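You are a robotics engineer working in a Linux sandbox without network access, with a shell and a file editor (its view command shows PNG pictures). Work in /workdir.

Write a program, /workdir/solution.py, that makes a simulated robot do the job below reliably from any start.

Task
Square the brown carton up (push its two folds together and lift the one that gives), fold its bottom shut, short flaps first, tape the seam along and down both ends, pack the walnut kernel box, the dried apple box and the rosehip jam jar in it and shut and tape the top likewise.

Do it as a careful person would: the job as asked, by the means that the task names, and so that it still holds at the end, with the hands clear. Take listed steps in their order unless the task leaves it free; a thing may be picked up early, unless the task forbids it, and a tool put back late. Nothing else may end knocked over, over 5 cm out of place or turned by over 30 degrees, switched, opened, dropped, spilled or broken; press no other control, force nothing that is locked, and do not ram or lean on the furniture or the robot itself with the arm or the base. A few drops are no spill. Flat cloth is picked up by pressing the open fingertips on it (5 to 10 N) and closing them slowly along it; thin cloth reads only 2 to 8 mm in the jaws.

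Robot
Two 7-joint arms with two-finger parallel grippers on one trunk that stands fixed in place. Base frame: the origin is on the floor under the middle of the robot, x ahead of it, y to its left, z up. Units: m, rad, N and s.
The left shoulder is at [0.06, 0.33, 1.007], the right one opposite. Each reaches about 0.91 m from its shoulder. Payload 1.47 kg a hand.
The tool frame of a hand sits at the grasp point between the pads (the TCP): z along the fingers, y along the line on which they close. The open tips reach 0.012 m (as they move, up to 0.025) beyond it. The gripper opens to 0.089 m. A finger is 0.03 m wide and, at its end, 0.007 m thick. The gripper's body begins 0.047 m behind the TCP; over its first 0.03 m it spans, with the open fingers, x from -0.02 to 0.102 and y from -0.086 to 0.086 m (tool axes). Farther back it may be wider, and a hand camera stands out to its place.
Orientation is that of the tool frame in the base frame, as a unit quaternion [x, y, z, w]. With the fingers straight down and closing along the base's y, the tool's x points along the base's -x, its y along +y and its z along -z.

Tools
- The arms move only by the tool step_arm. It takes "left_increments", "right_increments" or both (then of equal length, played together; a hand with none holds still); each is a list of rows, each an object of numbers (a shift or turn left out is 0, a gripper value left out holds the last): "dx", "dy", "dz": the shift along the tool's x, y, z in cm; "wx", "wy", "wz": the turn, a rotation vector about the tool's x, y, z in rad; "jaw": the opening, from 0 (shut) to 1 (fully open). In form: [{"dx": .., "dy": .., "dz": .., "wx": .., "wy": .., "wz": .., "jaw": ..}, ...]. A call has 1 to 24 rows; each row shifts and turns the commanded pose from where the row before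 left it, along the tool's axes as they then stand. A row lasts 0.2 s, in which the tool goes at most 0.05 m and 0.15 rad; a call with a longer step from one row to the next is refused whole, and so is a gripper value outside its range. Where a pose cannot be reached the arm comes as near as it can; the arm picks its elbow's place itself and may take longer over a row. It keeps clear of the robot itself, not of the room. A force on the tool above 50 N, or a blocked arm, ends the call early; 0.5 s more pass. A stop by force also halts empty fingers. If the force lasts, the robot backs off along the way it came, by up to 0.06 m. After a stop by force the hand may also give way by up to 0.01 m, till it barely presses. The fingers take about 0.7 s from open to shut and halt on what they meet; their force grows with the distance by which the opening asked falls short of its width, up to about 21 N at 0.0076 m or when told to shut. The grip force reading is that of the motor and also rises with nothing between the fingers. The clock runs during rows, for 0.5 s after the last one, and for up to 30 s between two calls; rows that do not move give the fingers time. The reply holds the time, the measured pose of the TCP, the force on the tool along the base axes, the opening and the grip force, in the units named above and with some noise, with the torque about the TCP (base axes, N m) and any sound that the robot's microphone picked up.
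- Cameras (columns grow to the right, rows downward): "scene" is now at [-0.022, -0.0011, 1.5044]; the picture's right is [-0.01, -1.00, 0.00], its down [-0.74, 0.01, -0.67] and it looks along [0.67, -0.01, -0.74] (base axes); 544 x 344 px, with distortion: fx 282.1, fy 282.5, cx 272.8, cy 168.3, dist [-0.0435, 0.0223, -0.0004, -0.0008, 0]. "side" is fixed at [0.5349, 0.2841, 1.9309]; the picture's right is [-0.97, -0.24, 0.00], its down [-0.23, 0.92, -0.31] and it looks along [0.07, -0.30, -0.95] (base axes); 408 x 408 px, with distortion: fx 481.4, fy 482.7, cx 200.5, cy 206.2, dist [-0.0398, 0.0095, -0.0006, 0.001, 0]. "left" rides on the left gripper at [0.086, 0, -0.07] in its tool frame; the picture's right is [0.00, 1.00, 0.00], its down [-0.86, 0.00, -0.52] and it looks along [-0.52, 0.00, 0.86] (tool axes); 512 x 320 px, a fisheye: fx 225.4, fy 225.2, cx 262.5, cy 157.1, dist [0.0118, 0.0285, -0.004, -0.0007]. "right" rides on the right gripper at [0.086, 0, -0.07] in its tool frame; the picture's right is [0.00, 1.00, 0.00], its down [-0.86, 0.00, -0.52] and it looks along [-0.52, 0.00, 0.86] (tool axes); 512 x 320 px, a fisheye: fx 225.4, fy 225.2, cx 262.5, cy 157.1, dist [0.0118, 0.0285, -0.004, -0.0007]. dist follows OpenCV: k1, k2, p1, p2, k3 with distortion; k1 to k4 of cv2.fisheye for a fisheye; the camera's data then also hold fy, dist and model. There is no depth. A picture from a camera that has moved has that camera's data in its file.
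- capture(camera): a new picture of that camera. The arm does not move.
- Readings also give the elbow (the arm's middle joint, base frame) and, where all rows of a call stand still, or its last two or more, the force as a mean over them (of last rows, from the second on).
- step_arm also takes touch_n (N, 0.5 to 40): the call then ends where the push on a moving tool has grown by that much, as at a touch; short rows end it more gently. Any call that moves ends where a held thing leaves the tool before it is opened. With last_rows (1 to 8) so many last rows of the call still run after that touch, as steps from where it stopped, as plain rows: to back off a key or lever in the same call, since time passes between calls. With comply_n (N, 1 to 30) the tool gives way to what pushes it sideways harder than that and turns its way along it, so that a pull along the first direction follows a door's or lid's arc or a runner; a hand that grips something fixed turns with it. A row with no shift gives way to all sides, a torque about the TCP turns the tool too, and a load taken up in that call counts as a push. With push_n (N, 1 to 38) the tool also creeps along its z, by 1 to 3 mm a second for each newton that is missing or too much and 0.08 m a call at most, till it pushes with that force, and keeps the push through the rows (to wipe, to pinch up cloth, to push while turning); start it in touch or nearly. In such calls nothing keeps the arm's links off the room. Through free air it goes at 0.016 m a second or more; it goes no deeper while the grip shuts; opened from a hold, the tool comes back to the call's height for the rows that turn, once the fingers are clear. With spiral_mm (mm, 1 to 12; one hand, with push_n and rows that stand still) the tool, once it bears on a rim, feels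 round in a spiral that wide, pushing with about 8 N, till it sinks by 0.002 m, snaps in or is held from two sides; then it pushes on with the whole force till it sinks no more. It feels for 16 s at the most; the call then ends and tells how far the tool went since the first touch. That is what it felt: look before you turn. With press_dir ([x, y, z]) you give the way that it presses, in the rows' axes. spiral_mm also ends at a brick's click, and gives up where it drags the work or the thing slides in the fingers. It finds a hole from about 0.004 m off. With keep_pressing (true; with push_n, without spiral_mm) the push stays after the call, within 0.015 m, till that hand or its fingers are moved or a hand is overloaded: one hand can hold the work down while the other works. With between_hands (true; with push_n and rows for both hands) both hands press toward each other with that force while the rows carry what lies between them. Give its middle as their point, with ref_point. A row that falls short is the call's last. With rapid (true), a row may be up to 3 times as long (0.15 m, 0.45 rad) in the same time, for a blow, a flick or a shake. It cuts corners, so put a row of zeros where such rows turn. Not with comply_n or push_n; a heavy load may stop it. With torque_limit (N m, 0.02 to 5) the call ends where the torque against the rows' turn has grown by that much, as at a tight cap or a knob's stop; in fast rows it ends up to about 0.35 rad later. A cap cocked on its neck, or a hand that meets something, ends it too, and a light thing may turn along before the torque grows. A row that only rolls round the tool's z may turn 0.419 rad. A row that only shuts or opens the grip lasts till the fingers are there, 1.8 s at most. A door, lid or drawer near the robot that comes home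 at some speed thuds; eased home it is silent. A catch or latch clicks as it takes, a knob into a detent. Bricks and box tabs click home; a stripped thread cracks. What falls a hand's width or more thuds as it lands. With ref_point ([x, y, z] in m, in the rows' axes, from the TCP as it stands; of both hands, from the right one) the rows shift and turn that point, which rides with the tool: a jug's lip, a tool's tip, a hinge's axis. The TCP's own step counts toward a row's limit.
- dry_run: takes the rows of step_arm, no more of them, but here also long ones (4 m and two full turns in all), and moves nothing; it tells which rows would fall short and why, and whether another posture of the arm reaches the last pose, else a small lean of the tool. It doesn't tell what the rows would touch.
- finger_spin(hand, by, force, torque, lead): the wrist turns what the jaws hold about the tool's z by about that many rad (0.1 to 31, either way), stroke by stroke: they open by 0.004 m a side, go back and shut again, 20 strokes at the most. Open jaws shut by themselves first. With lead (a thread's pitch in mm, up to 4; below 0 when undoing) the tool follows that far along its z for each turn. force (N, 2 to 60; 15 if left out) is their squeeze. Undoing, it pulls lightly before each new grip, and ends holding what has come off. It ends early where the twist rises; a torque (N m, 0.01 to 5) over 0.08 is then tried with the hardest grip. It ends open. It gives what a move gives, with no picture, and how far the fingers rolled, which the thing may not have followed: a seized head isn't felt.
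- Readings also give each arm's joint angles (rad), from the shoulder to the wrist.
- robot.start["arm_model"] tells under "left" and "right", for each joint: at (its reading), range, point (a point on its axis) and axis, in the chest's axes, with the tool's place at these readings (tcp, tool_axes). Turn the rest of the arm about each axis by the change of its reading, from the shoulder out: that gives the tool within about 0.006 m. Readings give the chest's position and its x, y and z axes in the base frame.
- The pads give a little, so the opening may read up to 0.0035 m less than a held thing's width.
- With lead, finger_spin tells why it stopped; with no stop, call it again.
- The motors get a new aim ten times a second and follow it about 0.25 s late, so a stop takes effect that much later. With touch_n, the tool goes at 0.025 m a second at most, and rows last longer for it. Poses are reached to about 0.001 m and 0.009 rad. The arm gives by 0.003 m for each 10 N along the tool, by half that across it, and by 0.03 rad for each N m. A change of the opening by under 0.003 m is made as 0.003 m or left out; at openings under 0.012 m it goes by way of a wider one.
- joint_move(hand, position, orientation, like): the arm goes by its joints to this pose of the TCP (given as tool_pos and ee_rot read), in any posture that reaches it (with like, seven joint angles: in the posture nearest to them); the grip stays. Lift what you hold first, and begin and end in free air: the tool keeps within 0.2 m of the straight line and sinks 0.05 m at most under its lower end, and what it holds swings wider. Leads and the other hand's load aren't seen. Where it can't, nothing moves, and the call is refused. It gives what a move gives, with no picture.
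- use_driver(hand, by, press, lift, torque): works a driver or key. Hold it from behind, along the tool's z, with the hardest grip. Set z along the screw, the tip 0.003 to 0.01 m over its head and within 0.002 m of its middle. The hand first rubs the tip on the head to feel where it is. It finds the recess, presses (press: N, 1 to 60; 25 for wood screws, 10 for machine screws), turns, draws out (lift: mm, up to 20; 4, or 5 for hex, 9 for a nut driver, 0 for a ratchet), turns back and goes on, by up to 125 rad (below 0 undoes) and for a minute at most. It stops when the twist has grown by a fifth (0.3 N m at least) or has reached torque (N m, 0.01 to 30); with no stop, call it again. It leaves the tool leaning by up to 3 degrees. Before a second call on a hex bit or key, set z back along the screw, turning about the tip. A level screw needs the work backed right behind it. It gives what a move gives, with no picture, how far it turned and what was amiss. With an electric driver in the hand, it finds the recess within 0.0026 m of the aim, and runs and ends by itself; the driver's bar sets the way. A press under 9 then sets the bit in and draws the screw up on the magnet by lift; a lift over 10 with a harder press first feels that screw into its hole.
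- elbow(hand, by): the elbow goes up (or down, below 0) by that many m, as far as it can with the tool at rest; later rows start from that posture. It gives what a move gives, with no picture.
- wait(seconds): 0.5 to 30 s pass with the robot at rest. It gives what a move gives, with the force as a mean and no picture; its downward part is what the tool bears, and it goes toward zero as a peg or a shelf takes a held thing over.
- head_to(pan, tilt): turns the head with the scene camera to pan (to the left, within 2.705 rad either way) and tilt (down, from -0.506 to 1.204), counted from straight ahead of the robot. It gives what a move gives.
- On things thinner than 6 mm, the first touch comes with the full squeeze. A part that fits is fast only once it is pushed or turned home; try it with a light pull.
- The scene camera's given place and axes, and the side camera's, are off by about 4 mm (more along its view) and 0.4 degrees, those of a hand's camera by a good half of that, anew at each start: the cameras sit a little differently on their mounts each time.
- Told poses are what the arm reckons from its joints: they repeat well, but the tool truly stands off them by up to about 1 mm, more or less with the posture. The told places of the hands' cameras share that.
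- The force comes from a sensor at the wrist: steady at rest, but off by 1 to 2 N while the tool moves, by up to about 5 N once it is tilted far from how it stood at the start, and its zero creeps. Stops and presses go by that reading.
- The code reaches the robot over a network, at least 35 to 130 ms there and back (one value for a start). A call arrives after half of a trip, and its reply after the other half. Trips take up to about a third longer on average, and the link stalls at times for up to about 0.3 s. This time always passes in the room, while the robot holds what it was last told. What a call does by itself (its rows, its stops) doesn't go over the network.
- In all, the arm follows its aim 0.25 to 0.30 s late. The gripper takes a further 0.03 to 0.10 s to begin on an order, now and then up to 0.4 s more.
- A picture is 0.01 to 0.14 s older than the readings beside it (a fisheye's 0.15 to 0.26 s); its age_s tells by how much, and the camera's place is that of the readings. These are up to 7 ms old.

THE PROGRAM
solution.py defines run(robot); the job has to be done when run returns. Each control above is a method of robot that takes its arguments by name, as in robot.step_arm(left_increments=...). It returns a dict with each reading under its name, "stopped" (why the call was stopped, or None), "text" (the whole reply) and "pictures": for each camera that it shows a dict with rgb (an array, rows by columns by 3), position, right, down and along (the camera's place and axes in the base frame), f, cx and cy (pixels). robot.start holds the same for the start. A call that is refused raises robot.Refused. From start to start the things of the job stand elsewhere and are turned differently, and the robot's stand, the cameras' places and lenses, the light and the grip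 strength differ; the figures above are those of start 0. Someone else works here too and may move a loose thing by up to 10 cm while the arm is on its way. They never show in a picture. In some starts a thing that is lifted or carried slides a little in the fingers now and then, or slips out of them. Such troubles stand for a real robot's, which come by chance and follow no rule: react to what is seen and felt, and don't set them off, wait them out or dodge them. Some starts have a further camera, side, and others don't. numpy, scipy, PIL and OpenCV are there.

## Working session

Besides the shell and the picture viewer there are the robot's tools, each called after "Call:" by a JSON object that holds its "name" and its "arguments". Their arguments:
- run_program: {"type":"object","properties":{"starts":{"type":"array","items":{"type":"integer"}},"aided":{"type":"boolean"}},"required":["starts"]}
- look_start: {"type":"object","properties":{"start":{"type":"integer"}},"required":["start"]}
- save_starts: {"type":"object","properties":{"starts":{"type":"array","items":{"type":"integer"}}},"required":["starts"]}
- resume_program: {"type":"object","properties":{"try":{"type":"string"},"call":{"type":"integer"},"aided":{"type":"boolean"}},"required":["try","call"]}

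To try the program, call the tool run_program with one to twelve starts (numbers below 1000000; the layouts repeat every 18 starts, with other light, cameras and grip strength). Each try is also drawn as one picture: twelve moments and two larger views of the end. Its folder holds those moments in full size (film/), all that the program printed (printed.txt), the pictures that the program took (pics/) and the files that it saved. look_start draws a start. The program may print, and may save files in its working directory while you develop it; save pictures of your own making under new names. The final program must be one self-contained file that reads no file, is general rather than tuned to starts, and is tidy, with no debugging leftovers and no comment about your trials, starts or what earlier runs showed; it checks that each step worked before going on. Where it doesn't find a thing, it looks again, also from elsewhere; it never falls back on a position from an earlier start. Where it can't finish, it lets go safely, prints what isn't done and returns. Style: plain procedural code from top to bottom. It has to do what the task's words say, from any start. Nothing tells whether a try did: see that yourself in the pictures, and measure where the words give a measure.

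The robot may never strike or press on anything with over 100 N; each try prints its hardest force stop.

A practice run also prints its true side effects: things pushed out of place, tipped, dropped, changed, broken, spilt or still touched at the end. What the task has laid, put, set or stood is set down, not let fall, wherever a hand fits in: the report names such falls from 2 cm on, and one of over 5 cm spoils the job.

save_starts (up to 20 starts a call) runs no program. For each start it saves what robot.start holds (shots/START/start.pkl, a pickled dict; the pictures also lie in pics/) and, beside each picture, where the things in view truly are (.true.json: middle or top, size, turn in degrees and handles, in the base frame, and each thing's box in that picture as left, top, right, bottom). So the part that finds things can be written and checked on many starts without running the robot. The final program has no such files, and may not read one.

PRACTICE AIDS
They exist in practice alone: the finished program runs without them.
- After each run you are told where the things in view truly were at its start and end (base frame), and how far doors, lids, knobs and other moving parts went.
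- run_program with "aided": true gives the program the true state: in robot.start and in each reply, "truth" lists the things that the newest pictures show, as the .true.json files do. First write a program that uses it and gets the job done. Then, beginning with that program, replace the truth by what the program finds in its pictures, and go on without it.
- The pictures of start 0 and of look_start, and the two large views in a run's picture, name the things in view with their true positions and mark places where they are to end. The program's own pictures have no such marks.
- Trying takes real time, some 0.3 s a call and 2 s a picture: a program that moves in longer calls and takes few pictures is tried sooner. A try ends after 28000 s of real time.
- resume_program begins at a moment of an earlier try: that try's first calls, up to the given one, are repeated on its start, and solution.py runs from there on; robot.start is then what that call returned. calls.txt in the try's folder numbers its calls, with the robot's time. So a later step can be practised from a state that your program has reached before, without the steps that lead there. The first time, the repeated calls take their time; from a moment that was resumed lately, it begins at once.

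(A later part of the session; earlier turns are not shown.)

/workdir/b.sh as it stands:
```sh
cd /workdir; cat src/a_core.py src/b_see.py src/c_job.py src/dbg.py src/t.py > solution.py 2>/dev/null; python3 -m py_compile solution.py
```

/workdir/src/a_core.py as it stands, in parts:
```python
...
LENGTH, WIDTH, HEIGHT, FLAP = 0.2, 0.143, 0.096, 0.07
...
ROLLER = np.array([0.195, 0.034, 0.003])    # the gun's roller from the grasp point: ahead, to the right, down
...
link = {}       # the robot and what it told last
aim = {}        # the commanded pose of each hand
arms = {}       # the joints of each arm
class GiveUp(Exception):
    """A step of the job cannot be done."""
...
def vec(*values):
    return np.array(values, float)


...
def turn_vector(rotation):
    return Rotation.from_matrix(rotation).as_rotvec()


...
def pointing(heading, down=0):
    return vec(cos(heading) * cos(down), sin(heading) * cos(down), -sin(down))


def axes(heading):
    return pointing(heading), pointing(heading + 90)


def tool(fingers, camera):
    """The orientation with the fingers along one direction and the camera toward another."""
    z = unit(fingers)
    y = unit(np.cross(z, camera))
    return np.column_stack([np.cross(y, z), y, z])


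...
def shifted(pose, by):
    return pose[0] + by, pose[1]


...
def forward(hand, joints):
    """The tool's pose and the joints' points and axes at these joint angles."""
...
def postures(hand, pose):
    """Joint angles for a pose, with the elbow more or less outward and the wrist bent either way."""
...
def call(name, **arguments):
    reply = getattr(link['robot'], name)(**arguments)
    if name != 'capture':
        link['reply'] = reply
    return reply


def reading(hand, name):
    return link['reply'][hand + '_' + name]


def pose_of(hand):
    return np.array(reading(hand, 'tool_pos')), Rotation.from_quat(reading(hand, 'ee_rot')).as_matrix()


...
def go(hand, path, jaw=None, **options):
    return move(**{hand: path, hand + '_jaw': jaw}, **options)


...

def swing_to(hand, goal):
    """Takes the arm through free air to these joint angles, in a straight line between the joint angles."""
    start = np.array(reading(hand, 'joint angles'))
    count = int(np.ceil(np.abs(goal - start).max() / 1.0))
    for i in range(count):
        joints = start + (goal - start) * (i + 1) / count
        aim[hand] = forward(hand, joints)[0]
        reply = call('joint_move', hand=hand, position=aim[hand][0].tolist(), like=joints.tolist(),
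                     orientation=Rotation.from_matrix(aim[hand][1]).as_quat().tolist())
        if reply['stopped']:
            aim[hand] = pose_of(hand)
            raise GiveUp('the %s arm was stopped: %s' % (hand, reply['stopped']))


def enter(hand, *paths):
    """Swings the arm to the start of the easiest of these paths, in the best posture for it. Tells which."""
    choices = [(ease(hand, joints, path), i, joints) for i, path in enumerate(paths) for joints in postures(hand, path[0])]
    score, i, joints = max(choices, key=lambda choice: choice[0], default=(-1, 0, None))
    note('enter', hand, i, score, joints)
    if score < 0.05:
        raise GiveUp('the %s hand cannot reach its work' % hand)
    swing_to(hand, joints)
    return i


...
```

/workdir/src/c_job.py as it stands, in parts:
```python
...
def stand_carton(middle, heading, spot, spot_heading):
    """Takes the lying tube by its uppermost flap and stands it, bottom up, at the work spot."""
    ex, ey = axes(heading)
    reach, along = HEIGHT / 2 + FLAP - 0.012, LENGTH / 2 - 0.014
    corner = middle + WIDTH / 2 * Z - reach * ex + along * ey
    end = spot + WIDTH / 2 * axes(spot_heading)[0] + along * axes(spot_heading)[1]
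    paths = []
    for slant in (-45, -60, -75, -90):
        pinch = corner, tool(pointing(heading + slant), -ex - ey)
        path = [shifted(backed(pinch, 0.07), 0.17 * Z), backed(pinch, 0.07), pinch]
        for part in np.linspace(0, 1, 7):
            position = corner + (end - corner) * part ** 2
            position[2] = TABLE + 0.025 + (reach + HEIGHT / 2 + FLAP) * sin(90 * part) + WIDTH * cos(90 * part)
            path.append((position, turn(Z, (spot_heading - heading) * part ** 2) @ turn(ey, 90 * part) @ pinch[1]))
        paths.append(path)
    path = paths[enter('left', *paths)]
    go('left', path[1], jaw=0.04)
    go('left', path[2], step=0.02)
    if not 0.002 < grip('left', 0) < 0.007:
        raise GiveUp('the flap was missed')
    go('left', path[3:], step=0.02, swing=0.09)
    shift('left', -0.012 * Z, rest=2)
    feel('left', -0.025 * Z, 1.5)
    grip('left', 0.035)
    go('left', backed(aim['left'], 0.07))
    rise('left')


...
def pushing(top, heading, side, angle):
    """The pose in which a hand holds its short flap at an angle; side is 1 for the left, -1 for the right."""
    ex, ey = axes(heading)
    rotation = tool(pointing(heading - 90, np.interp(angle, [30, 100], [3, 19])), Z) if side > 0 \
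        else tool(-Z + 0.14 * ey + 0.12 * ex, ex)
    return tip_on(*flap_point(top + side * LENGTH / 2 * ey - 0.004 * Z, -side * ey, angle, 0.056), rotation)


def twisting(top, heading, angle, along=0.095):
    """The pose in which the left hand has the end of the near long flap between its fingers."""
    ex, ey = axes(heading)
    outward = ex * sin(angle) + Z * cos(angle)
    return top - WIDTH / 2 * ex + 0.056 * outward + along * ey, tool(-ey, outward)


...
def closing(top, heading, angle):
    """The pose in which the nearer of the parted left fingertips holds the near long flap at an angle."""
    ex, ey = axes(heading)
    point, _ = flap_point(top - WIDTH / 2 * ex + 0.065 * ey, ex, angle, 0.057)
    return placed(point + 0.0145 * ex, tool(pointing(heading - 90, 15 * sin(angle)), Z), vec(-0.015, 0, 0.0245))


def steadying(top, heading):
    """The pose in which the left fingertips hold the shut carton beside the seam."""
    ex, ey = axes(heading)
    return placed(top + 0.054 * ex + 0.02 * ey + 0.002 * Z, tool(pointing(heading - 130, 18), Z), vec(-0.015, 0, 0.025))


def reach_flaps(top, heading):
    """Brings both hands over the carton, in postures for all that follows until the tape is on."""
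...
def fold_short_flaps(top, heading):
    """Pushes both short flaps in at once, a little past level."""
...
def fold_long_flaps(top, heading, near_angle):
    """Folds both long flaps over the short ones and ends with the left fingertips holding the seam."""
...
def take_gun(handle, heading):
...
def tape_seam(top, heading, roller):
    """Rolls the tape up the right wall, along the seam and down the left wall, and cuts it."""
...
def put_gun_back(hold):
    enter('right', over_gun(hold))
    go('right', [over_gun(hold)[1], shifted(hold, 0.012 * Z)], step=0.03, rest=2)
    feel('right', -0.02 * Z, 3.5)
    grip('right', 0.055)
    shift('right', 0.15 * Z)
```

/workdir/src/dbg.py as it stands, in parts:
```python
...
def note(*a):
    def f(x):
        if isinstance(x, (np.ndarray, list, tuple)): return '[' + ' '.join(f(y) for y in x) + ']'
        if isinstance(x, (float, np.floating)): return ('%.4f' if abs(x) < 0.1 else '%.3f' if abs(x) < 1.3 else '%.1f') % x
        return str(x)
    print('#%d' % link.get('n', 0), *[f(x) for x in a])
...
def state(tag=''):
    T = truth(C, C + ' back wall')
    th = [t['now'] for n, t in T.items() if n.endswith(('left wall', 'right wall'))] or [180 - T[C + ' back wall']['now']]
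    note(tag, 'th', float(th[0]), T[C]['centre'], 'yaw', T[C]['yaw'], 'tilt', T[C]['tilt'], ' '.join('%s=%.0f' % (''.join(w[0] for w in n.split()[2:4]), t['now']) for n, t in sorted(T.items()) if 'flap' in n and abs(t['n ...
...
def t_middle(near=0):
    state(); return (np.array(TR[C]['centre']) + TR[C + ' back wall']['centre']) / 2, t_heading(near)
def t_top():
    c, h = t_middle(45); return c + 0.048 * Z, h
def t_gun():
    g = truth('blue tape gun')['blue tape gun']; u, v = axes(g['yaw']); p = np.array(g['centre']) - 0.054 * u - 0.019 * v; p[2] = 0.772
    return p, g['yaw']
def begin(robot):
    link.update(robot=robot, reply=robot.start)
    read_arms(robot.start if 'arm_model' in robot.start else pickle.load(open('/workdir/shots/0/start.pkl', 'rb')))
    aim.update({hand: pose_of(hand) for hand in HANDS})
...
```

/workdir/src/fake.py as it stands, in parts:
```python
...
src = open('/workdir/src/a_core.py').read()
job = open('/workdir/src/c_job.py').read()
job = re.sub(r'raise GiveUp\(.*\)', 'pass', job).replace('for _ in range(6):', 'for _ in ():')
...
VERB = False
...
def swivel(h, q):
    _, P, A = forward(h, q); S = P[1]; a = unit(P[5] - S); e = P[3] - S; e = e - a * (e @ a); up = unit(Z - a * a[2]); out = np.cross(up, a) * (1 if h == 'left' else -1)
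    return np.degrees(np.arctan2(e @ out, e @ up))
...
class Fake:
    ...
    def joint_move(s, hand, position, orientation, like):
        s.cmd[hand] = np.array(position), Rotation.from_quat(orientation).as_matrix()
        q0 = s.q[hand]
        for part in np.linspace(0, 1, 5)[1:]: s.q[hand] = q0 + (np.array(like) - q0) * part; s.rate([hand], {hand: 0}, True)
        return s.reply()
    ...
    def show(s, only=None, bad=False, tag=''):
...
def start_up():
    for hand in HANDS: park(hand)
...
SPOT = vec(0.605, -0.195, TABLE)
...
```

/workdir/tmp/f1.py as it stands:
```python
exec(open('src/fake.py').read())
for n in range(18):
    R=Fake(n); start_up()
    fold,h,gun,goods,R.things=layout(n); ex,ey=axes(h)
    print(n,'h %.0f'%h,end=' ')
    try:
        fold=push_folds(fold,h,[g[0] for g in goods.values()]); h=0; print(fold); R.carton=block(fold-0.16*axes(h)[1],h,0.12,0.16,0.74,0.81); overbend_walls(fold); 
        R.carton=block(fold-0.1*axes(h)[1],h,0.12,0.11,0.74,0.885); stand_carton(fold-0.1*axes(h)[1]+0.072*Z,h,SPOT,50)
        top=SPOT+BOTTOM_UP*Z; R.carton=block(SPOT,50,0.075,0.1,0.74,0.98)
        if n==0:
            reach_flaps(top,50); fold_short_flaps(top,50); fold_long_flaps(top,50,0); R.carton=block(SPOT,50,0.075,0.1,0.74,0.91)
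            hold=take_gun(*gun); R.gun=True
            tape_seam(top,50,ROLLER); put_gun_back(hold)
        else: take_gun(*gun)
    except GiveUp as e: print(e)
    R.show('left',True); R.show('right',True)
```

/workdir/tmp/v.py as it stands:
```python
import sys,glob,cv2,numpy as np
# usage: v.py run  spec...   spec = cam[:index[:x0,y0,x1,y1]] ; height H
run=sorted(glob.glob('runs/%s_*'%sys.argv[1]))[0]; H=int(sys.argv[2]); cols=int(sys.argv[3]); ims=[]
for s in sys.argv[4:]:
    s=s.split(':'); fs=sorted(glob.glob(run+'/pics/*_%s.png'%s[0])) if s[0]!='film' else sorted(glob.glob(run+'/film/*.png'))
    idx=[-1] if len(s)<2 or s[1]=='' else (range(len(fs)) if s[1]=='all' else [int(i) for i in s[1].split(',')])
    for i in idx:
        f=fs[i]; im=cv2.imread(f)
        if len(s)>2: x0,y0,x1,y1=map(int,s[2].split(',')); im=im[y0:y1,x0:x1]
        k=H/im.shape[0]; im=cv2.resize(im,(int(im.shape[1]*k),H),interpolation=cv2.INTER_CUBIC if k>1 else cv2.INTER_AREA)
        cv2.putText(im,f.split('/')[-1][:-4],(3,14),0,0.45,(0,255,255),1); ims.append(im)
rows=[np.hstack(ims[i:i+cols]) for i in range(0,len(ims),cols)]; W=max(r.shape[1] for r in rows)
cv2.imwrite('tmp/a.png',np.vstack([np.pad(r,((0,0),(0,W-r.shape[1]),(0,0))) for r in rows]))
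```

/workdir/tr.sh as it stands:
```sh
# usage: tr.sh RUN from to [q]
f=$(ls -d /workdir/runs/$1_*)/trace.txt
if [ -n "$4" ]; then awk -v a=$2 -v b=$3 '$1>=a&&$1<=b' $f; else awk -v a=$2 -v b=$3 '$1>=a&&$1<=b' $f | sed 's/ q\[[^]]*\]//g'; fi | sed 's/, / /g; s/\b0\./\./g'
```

View /workdir/runs/043_start8/film.png

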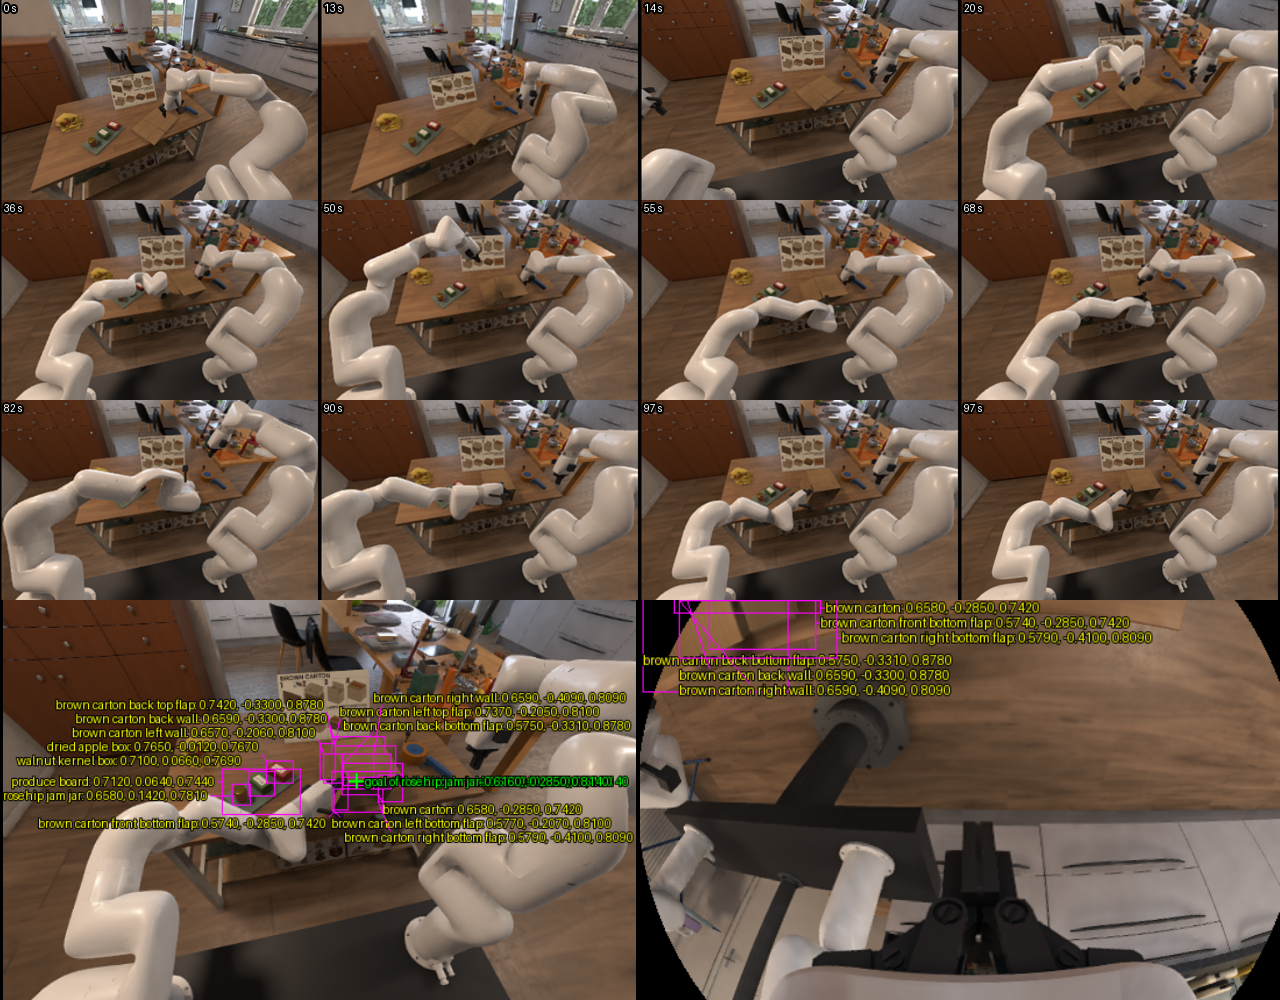

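```bash
cd /workdir && python3 - <<'E'
s=open('src/c_job.py').read()
s=s.replace("reach, along = HEIGHT / 2 + FLAP - 0.012, LENGTH / 2 - 0.014","reach, along = HEIGHT / 2 + FLAP - 0.008, 0.04")
s=s.replace("for slant in (-45, -60, -75, -90):","for slant in (-15, -30, -42):")
s=s.replace("corner = middle + WIDTH","edge = middle + WIDTH").replace("pinch = corner, tool(pointing(heading + slant), -ex - ey)","pinch = edge, tool(pointing(heading + slant), -ey)").replace("position = corner + (end - corner)","position = edge + (end - edge)")
open('src/c_job.py','w').write(s)
E
python3 tmp/f1.py 2>&1 | cut -c1-170 | grep -v '^[0-9]* h [-0-9]* \[' | head -30
cat > tmp/f4.py <<'E'
exec(open('src/fake.py').read()); VERB=True
for y in (-0.03,-0.1,-0.18):
    R=Fake(0); start_up(); stand_carton(vec(0.65,y-0.1,0.812),0,SPOT,50); R.show('left')
E
python3 tmp/f4.py
```

```text
  enter left 0 0.21 [-0.2  0.5  1.2  2.5  0.3 -1.2 -0.6]
  enter right 0 0.24 [-0.9  1.   1.3  1.1  0.3  0.8  2.1]
 fold_long_fl:195 l 0.3 1.0 0.9 2.2 0.2 -1.5 -0.7 el 0.29 0.21 1.15 phi 42  lim=0.164(j6)
 tape_seam:268 r -0.9 1.0 1.3 1.1 0.3 0.8 2.1 el 0.25 -0.49 1.16 phi 60  swing=0.014
 tape_seam:289 r -1.1 0.4 1.9 2.9 0.2 -1.1 1.7 el 0.15 -0.40 1.28 phi 23  gap=0.014
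 tape_seam:293 r -0.4 0.6 1.2 2.9 0.1 -1.5 1.7 el 0.24 -0.34 1.24 phi 31  lim=0.185(j6)
 stand_carton:114 l 0.8 0.4 0.4 1.9 -2.1 1.2 0.7 el 0.16 0.20 1.26 phi 10  trunk=0.127
 stand_carton:115 l 0.9 0.8 0.4 1.9 -2.3 1.4 1.0 el 0.20 0.14 1.19 phi 15  trunk=0.129
 - l -1.3 0.2 0.8 1.7 -0.2 1.5 -0.4 el 0.13 0.42 1.28 phi 12  trunk=0.108
 stand_carton:114 l 0.8 0.4 0.4 1.9 -2.1 1.2 0.7 el 0.16 0.20 1.26 phi 10  trunk=0.126
 stand_carton:115 l 0.9 0.8 0.4 1.8 -2.3 1.4 1.0 el 0.20 0.14 1.19 phi 15  trunk=0.128
 - l -1.3 0.2 0.8 1.7 -0.2 1.5 -0.4 el 0.13 0.42 1.28 phi 12  trunk=0.129
 push_folds:42 l -0.2 1.0 0.9 1.6 -1.2 0.8 1.2 el 0.33 0.34 1.13 phi 44  things=0.004
 push_folds:55 l 0.0 1.1 0.9 1.4 -1.2 0.9 1.2 el 0.34 0.29 1.10 phi 47  things=0.006
  enter left 0 0.38 [-0.6  0.4  1.7  2.4 -2.4  1.3  0.7]
 - l -1.3 0.2 0.8 1.7 -0.2 1.5 -0.4 el 0.13 0.42 1.28 phi 12 
 stand_carton:114 l -0.6 0.4 1.7 2.4 -2.4 1.3 0.7 el 0.19 0.35 1.28 phi 25 
 stand_carton:117 l 0.0 0.8 0.9 2.2 -2.7 1.5 0.9 el 0.30 0.28 1.18 phi 36 
 stand_carton:119 l 0.1 1.0 1.3 1.0 -1.1 1.4 0.4 el 0.31 0.25 1.14 phi 63 
 stand_carton:122 l 0.1 1.1 1.3 1.1 -1.1 1.4 0.4 el 0.32 0.26 1.14 phi 63 
  enter left 0 0.45 [-0.   0.4  1.3  2.2 -2.3  1.4  0.7]
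 - l -1.3 0.2 0.8 1.7 -0.2 1.5 -0.4 el 0.13 0.42 1.28 phi 12 
 stand_carton:114 l -0.0 0.4 1.3 2.2 -2.3 1.4 0.7 el 0.20 0.29 1.26 phi 25 
 stand_carton:117 l 0.3 0.9 0.8 2.0 -2.7 1.5 0.8 el 0.29 0.23 1.16 phi 37 
 stand_carton:119 l 0.1 1.1 1.3 1.0 -1.1 1.4 0.4 el 0.32 0.25 1.14 phi 65 
 stand_carton:122 l 0.1 1.1 1.3 1.1 -1.1 1.4 0.4 el 0.32 0.26 1.13 phi 64 
  enter left 0 0.56 [ 0.8  0.4  0.4  1.9 -2.1  1.2  0.7]
 - l -1.3 0.2 0.8 1.7 -0.2 1.5 -0.4 el 0.13 0.42 1.28 phi 12 
 stand_carton:114 l 0.8 0.4 0.4 1.9 -2.1 1.2 0.7 el 0.16 0.20 1.26 phi 10  trunk=0.126
 stand_carton:115 l 0.9 0.8 0.4 1.8 -2.3 1.4 1.0 el 0.20 0.14 1.19 phi 15  trunk=0.128
 stand_carton:117 l 0.8 0.9 0.3 1.6 -2.3 1.3 0.9 el 0.22 0.13 1.16 phi 14 
 stand_carton:119 l 0.2 0.8 0.8 1.0 -0.6 1.2 0.2 el 0.28 0.24 1.18 phi 34 
 stand_carton:122 l 0.2 0.8 0.8 1.1 -0.6 1.2 0.2 el 0.29 0.24 1.18 phi 33 
```

```bash
cd /workdir && cat > src/t.py <<'E'
@guarded
def run(robot):
    stand_carton(*t_middle(), SPOT, 50)
    top, h = t_top(); note('top', top, h)
    reach_flaps(top, h); fold_short_flaps(top, h)
    top, h = t_top(); note('top', top, h)
    fold_long_flaps(top, h, 0)
    top, h = t_top(); note('top', top, h)
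    hold = take_gun(*t_gun()); note('gun')
    tape_seam(top, h, ROLLER); state('taped')
    put_gun_back(hold)
E
sh b.sh; sed -n 44,47p runs/043_start8/calls.txt | cut -c1-100
```

```text
44 82.0 s step_arm
45 84.0 s joint_move
46 84.1 s capture
47 86.6 s joint_move
```

Call:
{"name": "resume_program", "arguments": {"try": "043_start8", "call": 45, "aided": true}}

```text
start 8: the program crashed; ended at 110 s after 17 calls; force stops 0; side effects: none; picture: runs/044_start8/film.png
truly, at the start (base frame, m): brown carton middle [0.632, -0.267, 0.742], turned -62.0 degrees; walnut kernel box middle [0.71, 0.066, 0.769], turned 35.0 degrees; brown carton inside top [0.594, -0.286, 0.813], turned -62.0 degrees; dried apple box middle [0.765, -0.012, 0.767], turned 40.0 degrees; rosehip jam jar middle [0.658, 0.142, 0.781], turned 45.0 degrees; brown carton left bottom flap middle [0.547, -0.277, 0.748], turned to 0.0 degrees (shut 90.0, open 0.0); brown carton front bottom flap middle [0.557, -0.306, 0.742], turned to 0.0 degrees (shut 90.0, open 0.0); brown carton back bottom flap middle [0.622, -0.43, 0.751], turned to 0.0 degrees (shut 90.0, open 0.0); brown carton left wall middle [0.618, -0.24, 0.748], turned to 2.0 degrees (shut 90.0, open 0.0); brown carton back wall middle [0.697, -0.391, 0.751], turned to 178.0 degrees (shut 90.0, open 0.0); brown carton left top flap middle [0.688, -0.203, 0.748], turned to 0.0 degrees (shut 90.0, open 0.0); brown carton front top flap middle [0.706, -0.228, 0.742], turned to 0.0 degrees (shut 90.0, open 0.0); brown carton back top flap middle [0.771, -0.352, 0.751], turned to 0.0 degrees (shut 90.0, open 0.0); blue tape gun middle [0.731, -0.63, 0.769], turned 18.0 degrees
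truly, at the end (base frame, m): brown carton middle [0.554, -0.246, 0.859], turned -40.0 degrees; walnut kernel box middle [0.71, 0.066, 0.769], turned 35.0 degrees; brown carton inside top [0.6, -0.191, 0.901], turned -40.0 degrees; dried apple box middle [0.765, -0.012, 0.767], turned 40.0 degrees; rosehip jam jar middle [0.658, 0.142, 0.781], turned 45.0 degrees; brown carton front bottom flap middle [0.554, -0.246, 0.943], turned to -0.0 degrees (shut 90.0, open 0.0); brown carton left bottom flap middle [0.526, -0.129, 0.939], turned to 0.0 degrees (shut 90.0, open 0.0); brown carton back bottom flap middle [0.653, -0.142, 0.943], turned to -0.0 degrees (shut 90.0, open 0.0); brown carton left wall middle [0.526, -0.129, 0.859], turned to 86.2 degrees (shut 90.0, open 0.0); brown carton back wall middle [0.653, -0.142, 0.859], turned to 93.8 degrees (shut 90.0, open 0.0); brown carton right wall middle [0.681, -0.26, 0.859], turned to 86.2 degrees (shut 90.0, open 0.0); brown carton front top flap middle [0.554, -0.246, 0.775], turned to 0.3 degrees (shut 90.0, open 0.0); brown carton left top flap middle [0.526, -0.129, 0.779], turned to 0.0 degrees (shut 90.0, open 0.0); brown carton right top flap middle [0.681, -0.26, 0.779], turned to -0.0 degrees (shut 90.0, open 0.0); brown carton back top flap middle [0.653, -0.142, 0.775], turned to -0.0 degrees (shut 90.0, open 0.0); blue tape gun middle [0.731, -0.63, 0.769], turned 18.0 degrees
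truly, parts that move: brown carton left bottom flap turns from 90 (shut) to 0 (open) degrees: 0 at the start, 0 to 0 on the way, 0 at the end; brown carton front bottom flap turns from 90 (shut) to 0 (open) degrees: 0 at the start, 0 to 0.2 on the way, -0 at the end; brown carton back bottom flap turns from 90 (shut) to 0 (open) degrees: 0 at the start, -1.6 to 0 on the way, -0 at the end; brown carton left wall turns from 90 (shut) to 0 (open) degrees: 2 at the start, 2 to 135 on the way, 86.2 at the end; brown carton back wall turns from 90 (shut) to 0 (open) degrees: 178 at the start, 45 to 178 on the way, 93.8 at the end; brown carton left top flap turns from 90 (shut) to 0 (open) degrees: 0 at the start, 0 to 0 on the way, 0 at the end; brown carton front top flap turns from 90 (shut) to 0 (open) degrees: 0 at the start, 0 to 0.3 on the way, 0.3 at the end; brown carton back top flap turns from 90 (shut) to 0 (open) degrees: 0 at the start, 0 to 0 on the way, -0 at the end
#1  th 87.4 [0.648 -0.277 0.742] yaw -89.0 tilt 0 
#1 enter left 0 0.562 [0.817 0.423 0.426 1.9 -2.1 1.203 0.715]
#14  th 86.2 [0.554 -0.246 0.859] yaw -40.0 tilt 90 
#14 top [0.604 -0.194 0.907] 50.0
#14 enter left 0 0.205 [-0.187 0.465 1.226 2.5 0.324 -1.171 -0.570]
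Traceback (most recent call last):
  File "solution.py", line 712, in run
    try: f(robot)
         ~^^^^^^^
  File "solution.py", line 721, in run
    reach_flaps(top, h); fold_short_flaps(top, h)
    ~~~~~~~~~~~^^^^^^^^
  File "solution.py", line 512, in reach_flaps
    enter('left', [shifted(pushing(top, heading, 1, -22), 0.12 * Z + 0.03 * ey), pushing(top, heading, 1, 103),
    ~~~~~^^^^^^^^^^^^^^^^^^^^^^^^^^^^^^^^^^^^^^^^^^^^^^^^^^^^^^^^^^^^^^^^^^^^^^^^^^^^^^^^^^^^^^^^^^^^^^^^^^^^^^
  File "solution.py", line 327, in enter
    swing_to(hand, joints)
    ~~~~~~~~^^^^^^^^^^^^^^
  File "solution.py", line 313, in swing_to
    reply = call('joint_move', hand=hand, position=aim[hand][0].tolist(), like=joints.tolist(),
  File "solution.py", line 664, in call
    r = _call(name, **k); link['n'] = link.get('n', 0) + 1
  File "solution.py", line 207, in call
    reply = getattr(link['robot'], name)(**arguments)
Refused: it found no way there; nothing moved
```

```bash
cd /workdir && sh tr.sh 044 8 17 q | cut -c1-140; tail -4 runs/044_start8/calls.txt; cat > tmp/f4.py <<'E'
exec(open('src/fake.py').read()); VERB=True
R=Fake(0)
a=vec(0.2,0.5,0.9,1.1,-0.6,1.4,0.2); b=vec(-0.187,0.465,1.226,2.5,0.324,-1.171,-0.570)
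for k in np.linspace(0,1,7):
    q=a+(b-a)*k; (p,Rm),P,A=forward('left',q); print(q,p,Rm[:,2],P[5])
E
python3 tmp/f4.py
```

```text
8 t99 stand_carton:457 | [.621 -.114 .993] F[-.5 .5 -1.8] w0.0036 q[.2 .8 .8 1.1 -.6 1.2 .2] | [.448 -.603 .996] F[-.2 .1 .0] w0.0000 q[-1.3
9 t100 stand_carton:458 | [.62 -.114 .981] F[-.1 .6 -1.5] w0.0036 q[.2 .8 .8 1.1 -.6 1.2 .2] | [.448 -.603 .996] F[-.2 .1 -.1] w0.0000 q[-1.
10 t102 stand_carton:459 | [.62 -.114 .969] F[-.1 .1 -.1] w0.0036 q[.2 .8 .8 1.1 -.6 1.1 .2] | [.448 -.603 .996] F[-.2 .2 -.1] w0.0000 q[-1.
11 t104 stand_carton:460 | [.62 -.114 .969] F[-.2 .6 -.6] w0.0348 q[.2 .8 .8 1.1 -.6 1.1 .2] | [.448 -.603 .996] F[-.2 .2 -.1] w0.0000 q[-1.
12 t105 stand_carton:461 | [.606 -.103 1.036] F[-.2 .4 -.6] w0.0348 q[.2 .7 .8 1.1 -.5 1.3 .2] | [.448 -.602 .996] F[-.1 .2 .0] w0.0000 q[-1
13 t106 stand_carton:462 | [.606 -.102 1.08] F[-.2 .7 -.9] w0.0348 q[.3 .8 .8 .9 -.5 1.4 .2] | [.448 -.603 .996] F[.0 .0 -.2] w0.0000 q[-1.3
15 t108 reach_flaps:512 | [.547 -.24 1.09] F[-2.4 1.1 -1.0] w0.0348 q[.2 .6 .9 1.4 -.2 .5 -.1] | [.448 -.603 .996] F[-.3 .2 .1] w0.0000 q[-1
16 t110 reach_flaps:512 | [.501 -.23 1.098] F[-2.9 .7 -1.9] w0.0348 q[-.0 .5 1.0 1.9 -.0 -.3 -.2] | [.448 -.602 .996] F[-.2 .0 .1] w0.0000 q
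58 106.4 s step_arm
59 106.5 s capture
60 108.4 s joint_move
61 110.2 s joint_move
[ 0.2  0.5  0.9  1.1 -0.6  1.4  0.2] [ 0.546 -0.096  1.157] [ 0.336 -0.131 -0.933] [ 0.425 -0.002  1.365]
[ 0.136  0.494  0.954  1.333 -0.446  0.972  0.072] [ 0.517 -0.184  1.129] [ 0.288 -0.427 -0.857] [ 0.416 -0.021  1.302]
[ 0.071  0.488  1.009  1.567 -0.292  0.543 -0.057] [ 0.485 -0.238  1.115] [ 0.238 -0.665 -0.707] [ 0.396 -0.028  1.237]
[ 0.007  0.483  1.063  1.8   -0.138  0.115 -0.185] [ 0.465 -0.254  1.107] [ 0.257 -0.817 -0.516] [ 0.366 -0.025  1.174]
[-0.058  0.477  1.117  2.033  0.016 -0.314 -0.313] [ 0.462 -0.23   1.096] [ 0.372 -0.867 -0.332] [ 0.329 -0.009  1.114]
[-0.122  0.471  1.172  2.267  0.17  -0.742 -0.442] [ 0.464 -0.168  1.079] [ 0.559 -0.808 -0.188] [0.286 0.019 1.061]
[-0.187  0.465  1.226  2.5    0.324 -1.171 -0.57 ] [ 0.456 -0.075  1.062] [ 0.757 -0.649 -0.077] [0.239 0.058 1.017]
```

```bash
cd /workdir && cat >> src/dbg.py <<'E'
def dry(hand, path):
    rows = []; cur = pose_of(hand)
    for target in path:
        values = np.r_[100 * cur[1].T @ (target[0] - cur[0]), turn_vector(cur[1].T @ target[1])]
        rows.append(dict(zip(('dx', 'dy', 'dz', 'wx', 'wy', 'wz'), np.round(values, 6).tolist()))); cur = target
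    r = link['robot'].dry_run(**{hand + '_increments': rows}); print('DRY', r['text'][:500])
E
cat > src/t.py <<'E'
def run(robot):
    begin(robot)
    top, h = vec(0.604, -0.194, 0.907), 50; ey = axes(h)[1]
    goal = shifted(pushing(top, h, 1, -22), 0.12 * Z + 0.03 * ey)
    dry('left', [goal])
    dry('left', [goal, pushing(top, h, 1, 0), pushing(top, h, 1, 103), twisting(top, h, 0, 0.15), twisting(top, h, 62), closing(top, h, 90), steadying(top, h)])
    home = np.array(reading('left', 'joint angles'))
    for q in postures('left', goal):
        if q[5] > 0: continue
        try: swing_to('left', q); note('ok', q); swing_to('left', home)
        except robot.Refused as e: note(q, e, reading('left', 'joint angles'))
E
sh b.sh
```

```text
(no output)
```

Call:
{"name": "resume_program", "arguments": {"try": "044_start8", "call": 61}}

```text
start 8: the program ran to its end; ended at 125 s after 12 calls; force stops 0; side effects: none; picture: runs/045_start8/film.png
truly, at the start (base frame, m): brown carton middle [0.632, -0.267, 0.742], turned -62.0 degrees; walnut kernel box middle [0.71, 0.066, 0.769], turned 35.0 degrees; brown carton inside top [0.594, -0.286, 0.813], turned -62.0 degrees; dried apple box middle [0.765, -0.012, 0.767], turned 40.0 degrees; rosehip jam jar middle [0.658, 0.142, 0.781], turned 45.0 degrees; brown carton left bottom flap middle [0.547, -0.277, 0.748], turned to 0.0 degrees (shut 90.0, open 0.0); brown carton front bottom flap middle [0.557, -0.306, 0.742], turned to 0.0 degrees (shut 90.0, open 0.0); brown carton back bottom flap middle [0.622, -0.43, 0.751], turned to 0.0 degrees (shut 90.0, open 0.0); brown carton left wall middle [0.618, -0.24, 0.748], turned to 2.0 degrees (shut 90.0, open 0.0); brown carton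 back wall middle [0.697, -0.391, 0.751], turned to 178.0 degrees (shut 90.0, open 0.0); brown carton left top flap middle [0.688, -0.203, 0.748], turned to 0.0 degrees (shut 90.0, open 0.0); brown carton front top flap middle [0.706, -0.228, 0.742], turned to 0.0 degrees (shut 90.0, open 0.0); brown carton back top flap middle [0.771, -0.352, 0.751], turned to 0.0 degrees (shut 90.0, open 0.0); blue tape gun middle [0.731, -0.63, 0.769], turned 18.0 degrees
truly, at the end (base frame, m): brown carton middle [0.554, -0.246, 0.859], turned -40.0 degrees; walnut kernel box middle [0.71, 0.066, 0.769], turned 35.0 degrees; brown carton inside top [0.6, -0.191, 0.901], turned -40.0 degrees; dried apple box middle [0.765, -0.012, 0.767], turned 40.0 degrees; rosehip jam jar middle [0.658, 0.142, 0.781], turned 45.0 degrees; brown carton front bottom flap middle [0.554, -0.246, 0.943], turned to -0.0 degrees (shut 90.0, open 0.0); brown carton left bottom flap middle [0.526, -0.129, 0.939], turned to 0.0 degrees (shut 90.0, open 0.0); brown carton back bottom flap middle [0.653, -0.142, 0.943], turned to -0.0 degrees (shut 90.0, open 0.0); brown carton right bottom flap middle [0.681, -0.26, 0.939], turned to -0.0 degrees (shut 90.0, open 0.0); brown carton left wall middle [0.526, -0.129, 0.859], turned to 86.2 degrees (shut 90.0, open 0.0); brown carton back wall middle [0.653, -0.142, 0.859], turned to 93.8 degrees (shut 90.0, open 0.0); brown carton right wall middle [0.681, -0.26, 0.859], turned to 86.2 degrees (shut 90.0, open 0.0); brown carton front top flap middle [0.554, -0.246, 0.775], turned to 0.3 degrees (shut 90.0, open 0.0); brown carton left top flap middle [0.526, -0.129, 0.779], turned to 0.0 degrees (shut 90.0, open 0.0); brown carton back top flap middle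 [0.653, -0.142, 0.775], turned to -0.0 degrees (shut 90.0, open 0.0); brown carton right top flap middle [0.681, -0.26, 0.779], turned to -0.0 degrees (shut 90.0, open 0.0)
truly, parts that move: brown carton left bottom flap turns from 90 (shut) to 0 (open) degrees: 0 at the start, 0 to 0 on the way, 0 at the end; brown carton front bottom flap turns from 90 (shut) to 0 (open) degrees: 0 at the start, 0 to 0 on the way, -0 at the end; brown carton back bottom flap turns from 90 (shut) to 0 (open) degrees: 0 at the start, -1.6 to 0 on the way, -0 at the end; brown carton left wall turns from 90 (shut) to 0 (open) degrees: 2 at the start, 2 to 87.4 on the way, 86.2 at the end; brown carton back wall turns from 90 (shut) to 0 (open) degrees: 178 at the start, 92.6 to 178 on the way, 93.8 at the end; brown carton left top flap turns from 90 (shut) to 0 (open) degrees: 0 at the start, 0 to 0 on the way, 0 at the end; brown carton front top flap turns from 90 (shut) to 0 (open) degrees: 0 at the start, 0 to 0.3 on the way, 0.3 at the end; brown carton back top flap turns from 90 (shut) to 0 (open) degrees: 0 at the start, 0 to 0 on the way, -0 at the end
DRY every row is in reach
DRY every row is in reach
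#1 !!  joint_move POSTURE [-1.098, -0.651, 1.726, 2.515, -0.061, -1.042, 0.674] for [ 0.18  0.25  0.76  2.49  0.26 -1.11 -0.29] F [-1.000 1.000 -4.0] [-0.0000 0.0000 0.0000]
#1 ok [0.181 0.254 0.761 2.5 0.261 -1.108 -0.286]
#3 [-0.187 0.465 1.225 2.5 0.323 -1.170 -0.569] it found no way there; nothing moved [0.0020 0.545 1.012 1.9 -0.103 -0.311 -0.176]
#4 ok [-0.290 0.737 1.4 2.4 0.357 -1.252 -0.877]
#7 ok [-0.302 1.029 1.6 2.4 0.356 -1.3 -1.188]
```

```bash
cd /workdir && cat > tmp/f4.py <<'E'
exec(open('src/fake.py').read()); VERB=True
R=Fake(0)
for q in ([0.181,0.254,0.761,2.5,0.261,-1.108,-0.286],[-1.098, -0.651, 1.726, 2.515, -0.061, -1.042, 0.674],[-0.187,0.465,1.225,2.5,0.323,-1.170,-0.569],[-0.290,0.737,1.4,2.4,0.357,-1.252,-0.877]):
    (p,Rm),P,A=forward('left',np.array(q)); print(P[3],P[5],P[6],'phi %.0f'%swivel('left',np.array(q)), np.linalg.norm(P[5]-P[1]))
print(arms['left']['limits'].T)
E
python3 tmp/f4.py; python3 tmp/v.py 045 420 2 film:2,5,11
```

```text
[0.162 0.275 1.281] [0.257 0.07  1.012] [0.348 0.021 1.079] phi 10 0.3261158245534463
[0.022 0.143 1.235] [0.303 0.12  1.026] [0.35  0.02  1.081] phi -37 0.3219560475164178
[0.214 0.309 1.261] [0.24  0.058 1.017] [0.343 0.023 1.073] phi 25 0.3261151431956575
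[0.27  0.339 1.218] [0.257 0.038 1.037] [0.371 0.026 1.081] phi 42 0.3534009949520637
[[-3.054 -2.025 -3.054 -0.052 -3.054 -1.658 -3.054]
 [ 3.054  2.059  3.054  3.159  3.054  3.107  3.054]]
```

View /workdir/tmp/a.png

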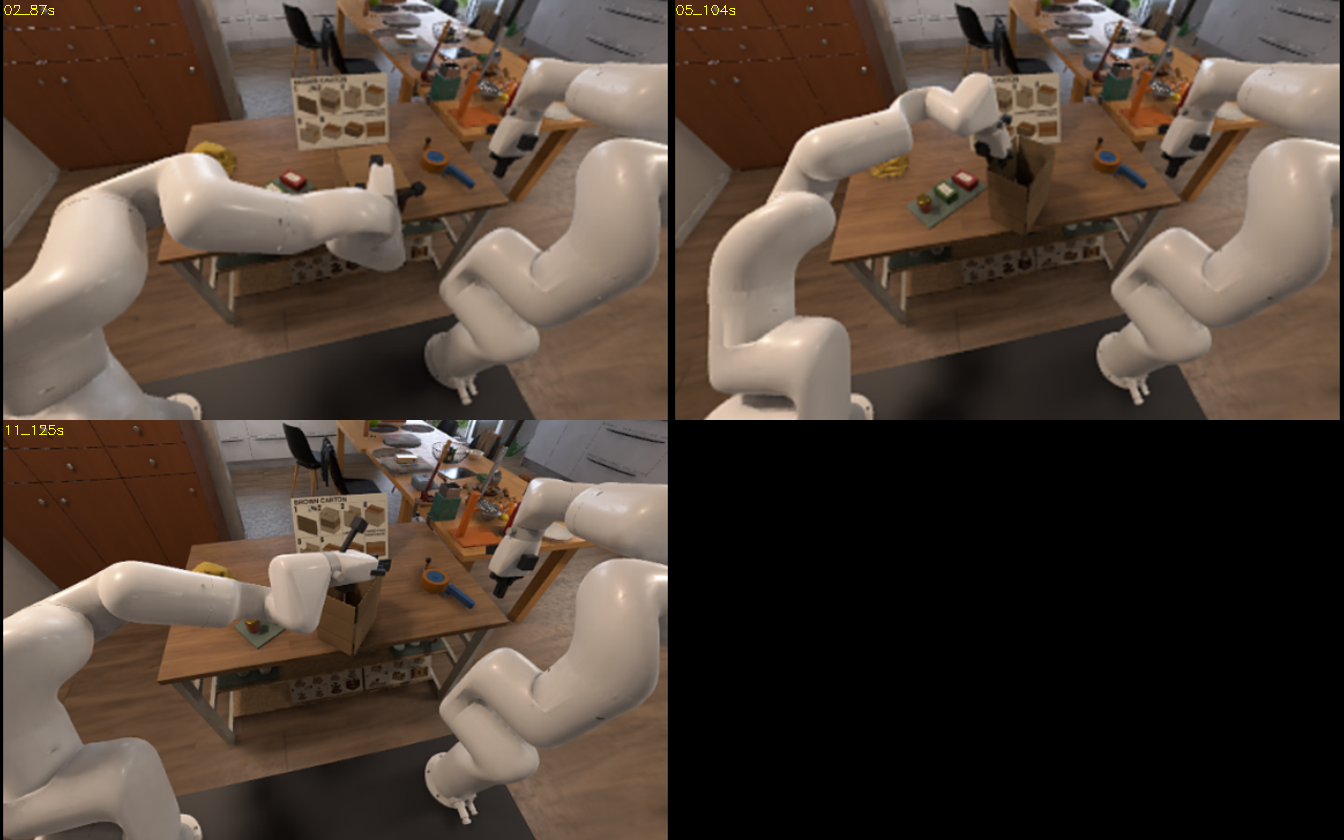

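```bash
cd /workdir && cat > src/t.py <<'E'
def run(robot):
    begin(robot)
    home = vec(-0.290, 0.737, 1.4, 2.4, 0.357, -1.252, -0.877); bad = vec(-0.187, 0.465, 1.225, 2.5, 0.323, -1.170, -0.569)
    def jm(q):
        p, R = forward('left', q)[0]
        try: r = robot.joint_move(hand='left', position=p.tolist(), orientation=Rotation.from_matrix(R).as_quat().tolist(), like=q.tolist())
        except robot.Refused as e: return 'NO'
        d = np.abs(np.array(r['left_joint angles']) - q).max()
        return 'ok' if d < 0.03 else 'off%.2f' % d
    jm(home); out = [jm(bad)]
    for j in range(7):
        for d in (-0.2, 0.2):
            jm(home); q = bad.copy(); q[j] += d
            if forward('left', q)[0][0][2] < 1.0: continue
            out.append('%d%+.1f:%s' % (j + 1, d, jm(q)))
    print(*out)
E
sh b.sh
```

```text
(no output)
```

Call:
{"name": "resume_program", "arguments": {"try": "044_start8", "call": 61}}

```text
start 8: the program ran to its end; ended at 145 s after 28 calls; force stops 0; side effects: none; picture: runs/046_start8/film.png
truly, at the start (base frame, m): brown carton middle [0.632, -0.267, 0.742], turned -62.0 degrees; walnut kernel box middle [0.71, 0.066, 0.769], turned 35.0 degrees; brown carton inside top [0.594, -0.286, 0.813], turned -62.0 degrees; dried apple box middle [0.765, -0.012, 0.767], turned 40.0 degrees; rosehip jam jar middle [0.658, 0.142, 0.781], turned 45.0 degrees; brown carton left bottom flap middle [0.547, -0.277, 0.748], turned to 0.0 degrees (shut 90.0, open 0.0); brown carton front bottom flap middle [0.557, -0.306, 0.742], turned to 0.0 degrees (shut 90.0, open 0.0); brown carton back bottom flap middle [0.622, -0.43, 0.751], turned to 0.0 degrees (shut 90.0, open 0.0); brown carton left wall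 middle [0.618, -0.24, 0.748], turned to 2.0 degrees (shut 90.0, open 0.0); brown carton back wall middle [0.697, -0.391, 0.751], turned to 178.0 degrees (shut 90.0, open 0.0); brown carton left top flap middle [0.688, -0.203, 0.748], turned to 0.0 degrees (shut 90.0, open 0.0); brown carton front top flap middle [0.706, -0.228, 0.742], turned to 0.0 degrees (shut 90.0, open 0.0); brown carton back top flap middle [0.771, -0.352, 0.751], turned to 0.0 degrees (shut 90.0, open 0.0); blue tape gun middle [0.731, -0.63, 0.769], turned 18.0 degrees
truly, at the end (base frame, m): brown carton middle [0.554, -0.246, 0.859], turned -40.0 degrees; walnut kernel box middle [0.71, 0.066, 0.769], turned 35.0 degrees; brown carton inside top [0.6, -0.191, 0.901], turned -40.0 degrees; dried apple box middle [0.765, -0.012, 0.767], turned 40.0 degrees; rosehip jam jar middle [0.658, 0.142, 0.781], turned 45.0 degrees; brown carton left bottom flap middle [0.526, -0.129, 0.939], turned to 0.0 degrees (shut 90.0, open 0.0); brown carton left wall middle [0.526, -0.129, 0.859], turned to 86.2 degrees (shut 90.0, open 0.0); brown carton front bottom flap middle [0.554, -0.246, 0.943], turned to -0.0 degrees (shut 90.0, open 0.0); brown carton back bottom flap middle [0.653, -0.142, 0.943], turned to -0.0 degrees (shut 90.0, open 0.0); brown carton back wall middle [0.653, -0.142, 0.859], turned to 93.8 degrees (shut 90.0, open 0.0); brown carton left top flap middle [0.526, -0.129, 0.779], turned to 0.0 degrees (shut 90.0, open 0.0); brown carton right bottom flap middle [0.681, -0.26, 0.939], turned to -0.0 degrees (shut 90.0, open 0.0); brown carton front top flap middle [0.554, -0.246, 0.775], turned to 0.3 degrees (shut 90.0, open 0.0); brown carton back top flap middle [0.653, -0.142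, 0.775], turned to -0.0 degrees (shut 90.0, open 0.0); brown carton right wall middle [0.681, -0.26, 0.859], turned to 86.2 degrees (shut 90.0, open 0.0); blue tape gun middle [0.731, -0.63, 0.769], turned 18.0 degrees
truly, parts that move: brown carton left bottom flap turns from 90 (shut) to 0 (open) degrees: 0 at the start, 0 to 0 on the way, 0 at the end; brown carton front bottom flap turns from 90 (shut) to 0 (open) degrees: 0 at the start, 0 to 0 on the way, -0 at the end; brown carton back bottom flap turns from 90 (shut) to 0 (open) degrees: 0 at the start, 0 to 0 on the way, -0 at the end; brown carton left wall turns from 90 (shut) to 0 (open) degrees: 2 at the start, 2 to 86.2 on the way, 86.2 at the end; brown carton back wall turns from 90 (shut) to 0 (open) degrees: 178 at the start, 93.8 to 178 on the way, 93.8 at the end; brown carton left top flap turns from 90 (shut) to 0 (open) degrees: 0 at the start, 0 to 0 on the way, 0 at the end; brown carton front top flap turns from 90 (shut) to 0 (open) degrees: 0 at the start, 0 to 0.3 on the way, 0.3 at the end; brown carton back top flap turns from 90 (shut) to 0 (open) degrees: 0 at the start, 0 to 0 on the way, -0 at the end
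off0.05 1-0.2:ok 1+0.2:off0.05 2-0.2:off0.03 3-0.2:ok 3+0.2:off0.05 4-0.2:ok 5-0.2:off0.04 5+0.2:off0.05 6-0.2:off0.04 6+0.2:off0.04 7-0.2:ok 7+0.2:off0.03
```

```bash
cd /workdir && python3 - <<'E'
s=open('src/a_core.py').read()
a=s.index('def swing_to'); b=s.index('def enter')
s=s[:a]+'''def swing_to(hand, goal):
    """Takes the arm through free air to these joint angles, in a straight line between the joint angles."""
    for _ in range(20):
        joints = np.array(reading(hand, 'joint angles'))
        count = np.ceil(np.abs(goal - joints).max() / 0.6)
        joints += (goal - joints) / max(count, 1)
        pose = forward(hand, joints)[0]
        try:
            reply = call('joint_move', hand=hand, position=pose[0].tolist(), like=joints.tolist(),
                         orientation=Rotation.from_matrix(pose[1]).as_quat().tolist())
        except link['robot'].Refused:
            note('refused', hand, joints)
            go(hand, pose)
        else:
            aim[hand] = pose_of(hand) if reply['stopped'] else pose
            if reply['stopped']:
                raise GiveUp('the %s arm was stopped: %s' % (hand, reply['stopped']))
        if count <= 1 and np.abs(goal - reading(hand, 'joint angles')).max() < 0.25:
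            return
    raise GiveUp('the %s arm did not get into its posture' % hand)


'''+s[b:]
open('src/a_core.py','w').write(s)
E
cat > src/t.py <<'E'
@guarded
def run(robot):
    top, h = t_top(); note('top', top, h)
    reach_flaps(top, h); fold_short_flaps(top, h)
    top, h = t_top(); note('top', top, h)
    fold_long_flaps(top, h, 0)
    top, h = t_top(); note('top', top, h)
    hold = take_gun(*t_gun()); note('gun')
    tape_seam(top, h, ROLLER); state('taped')
    put_gun_back(hold)
E
sh b.sh
```

```text
(no output)
```

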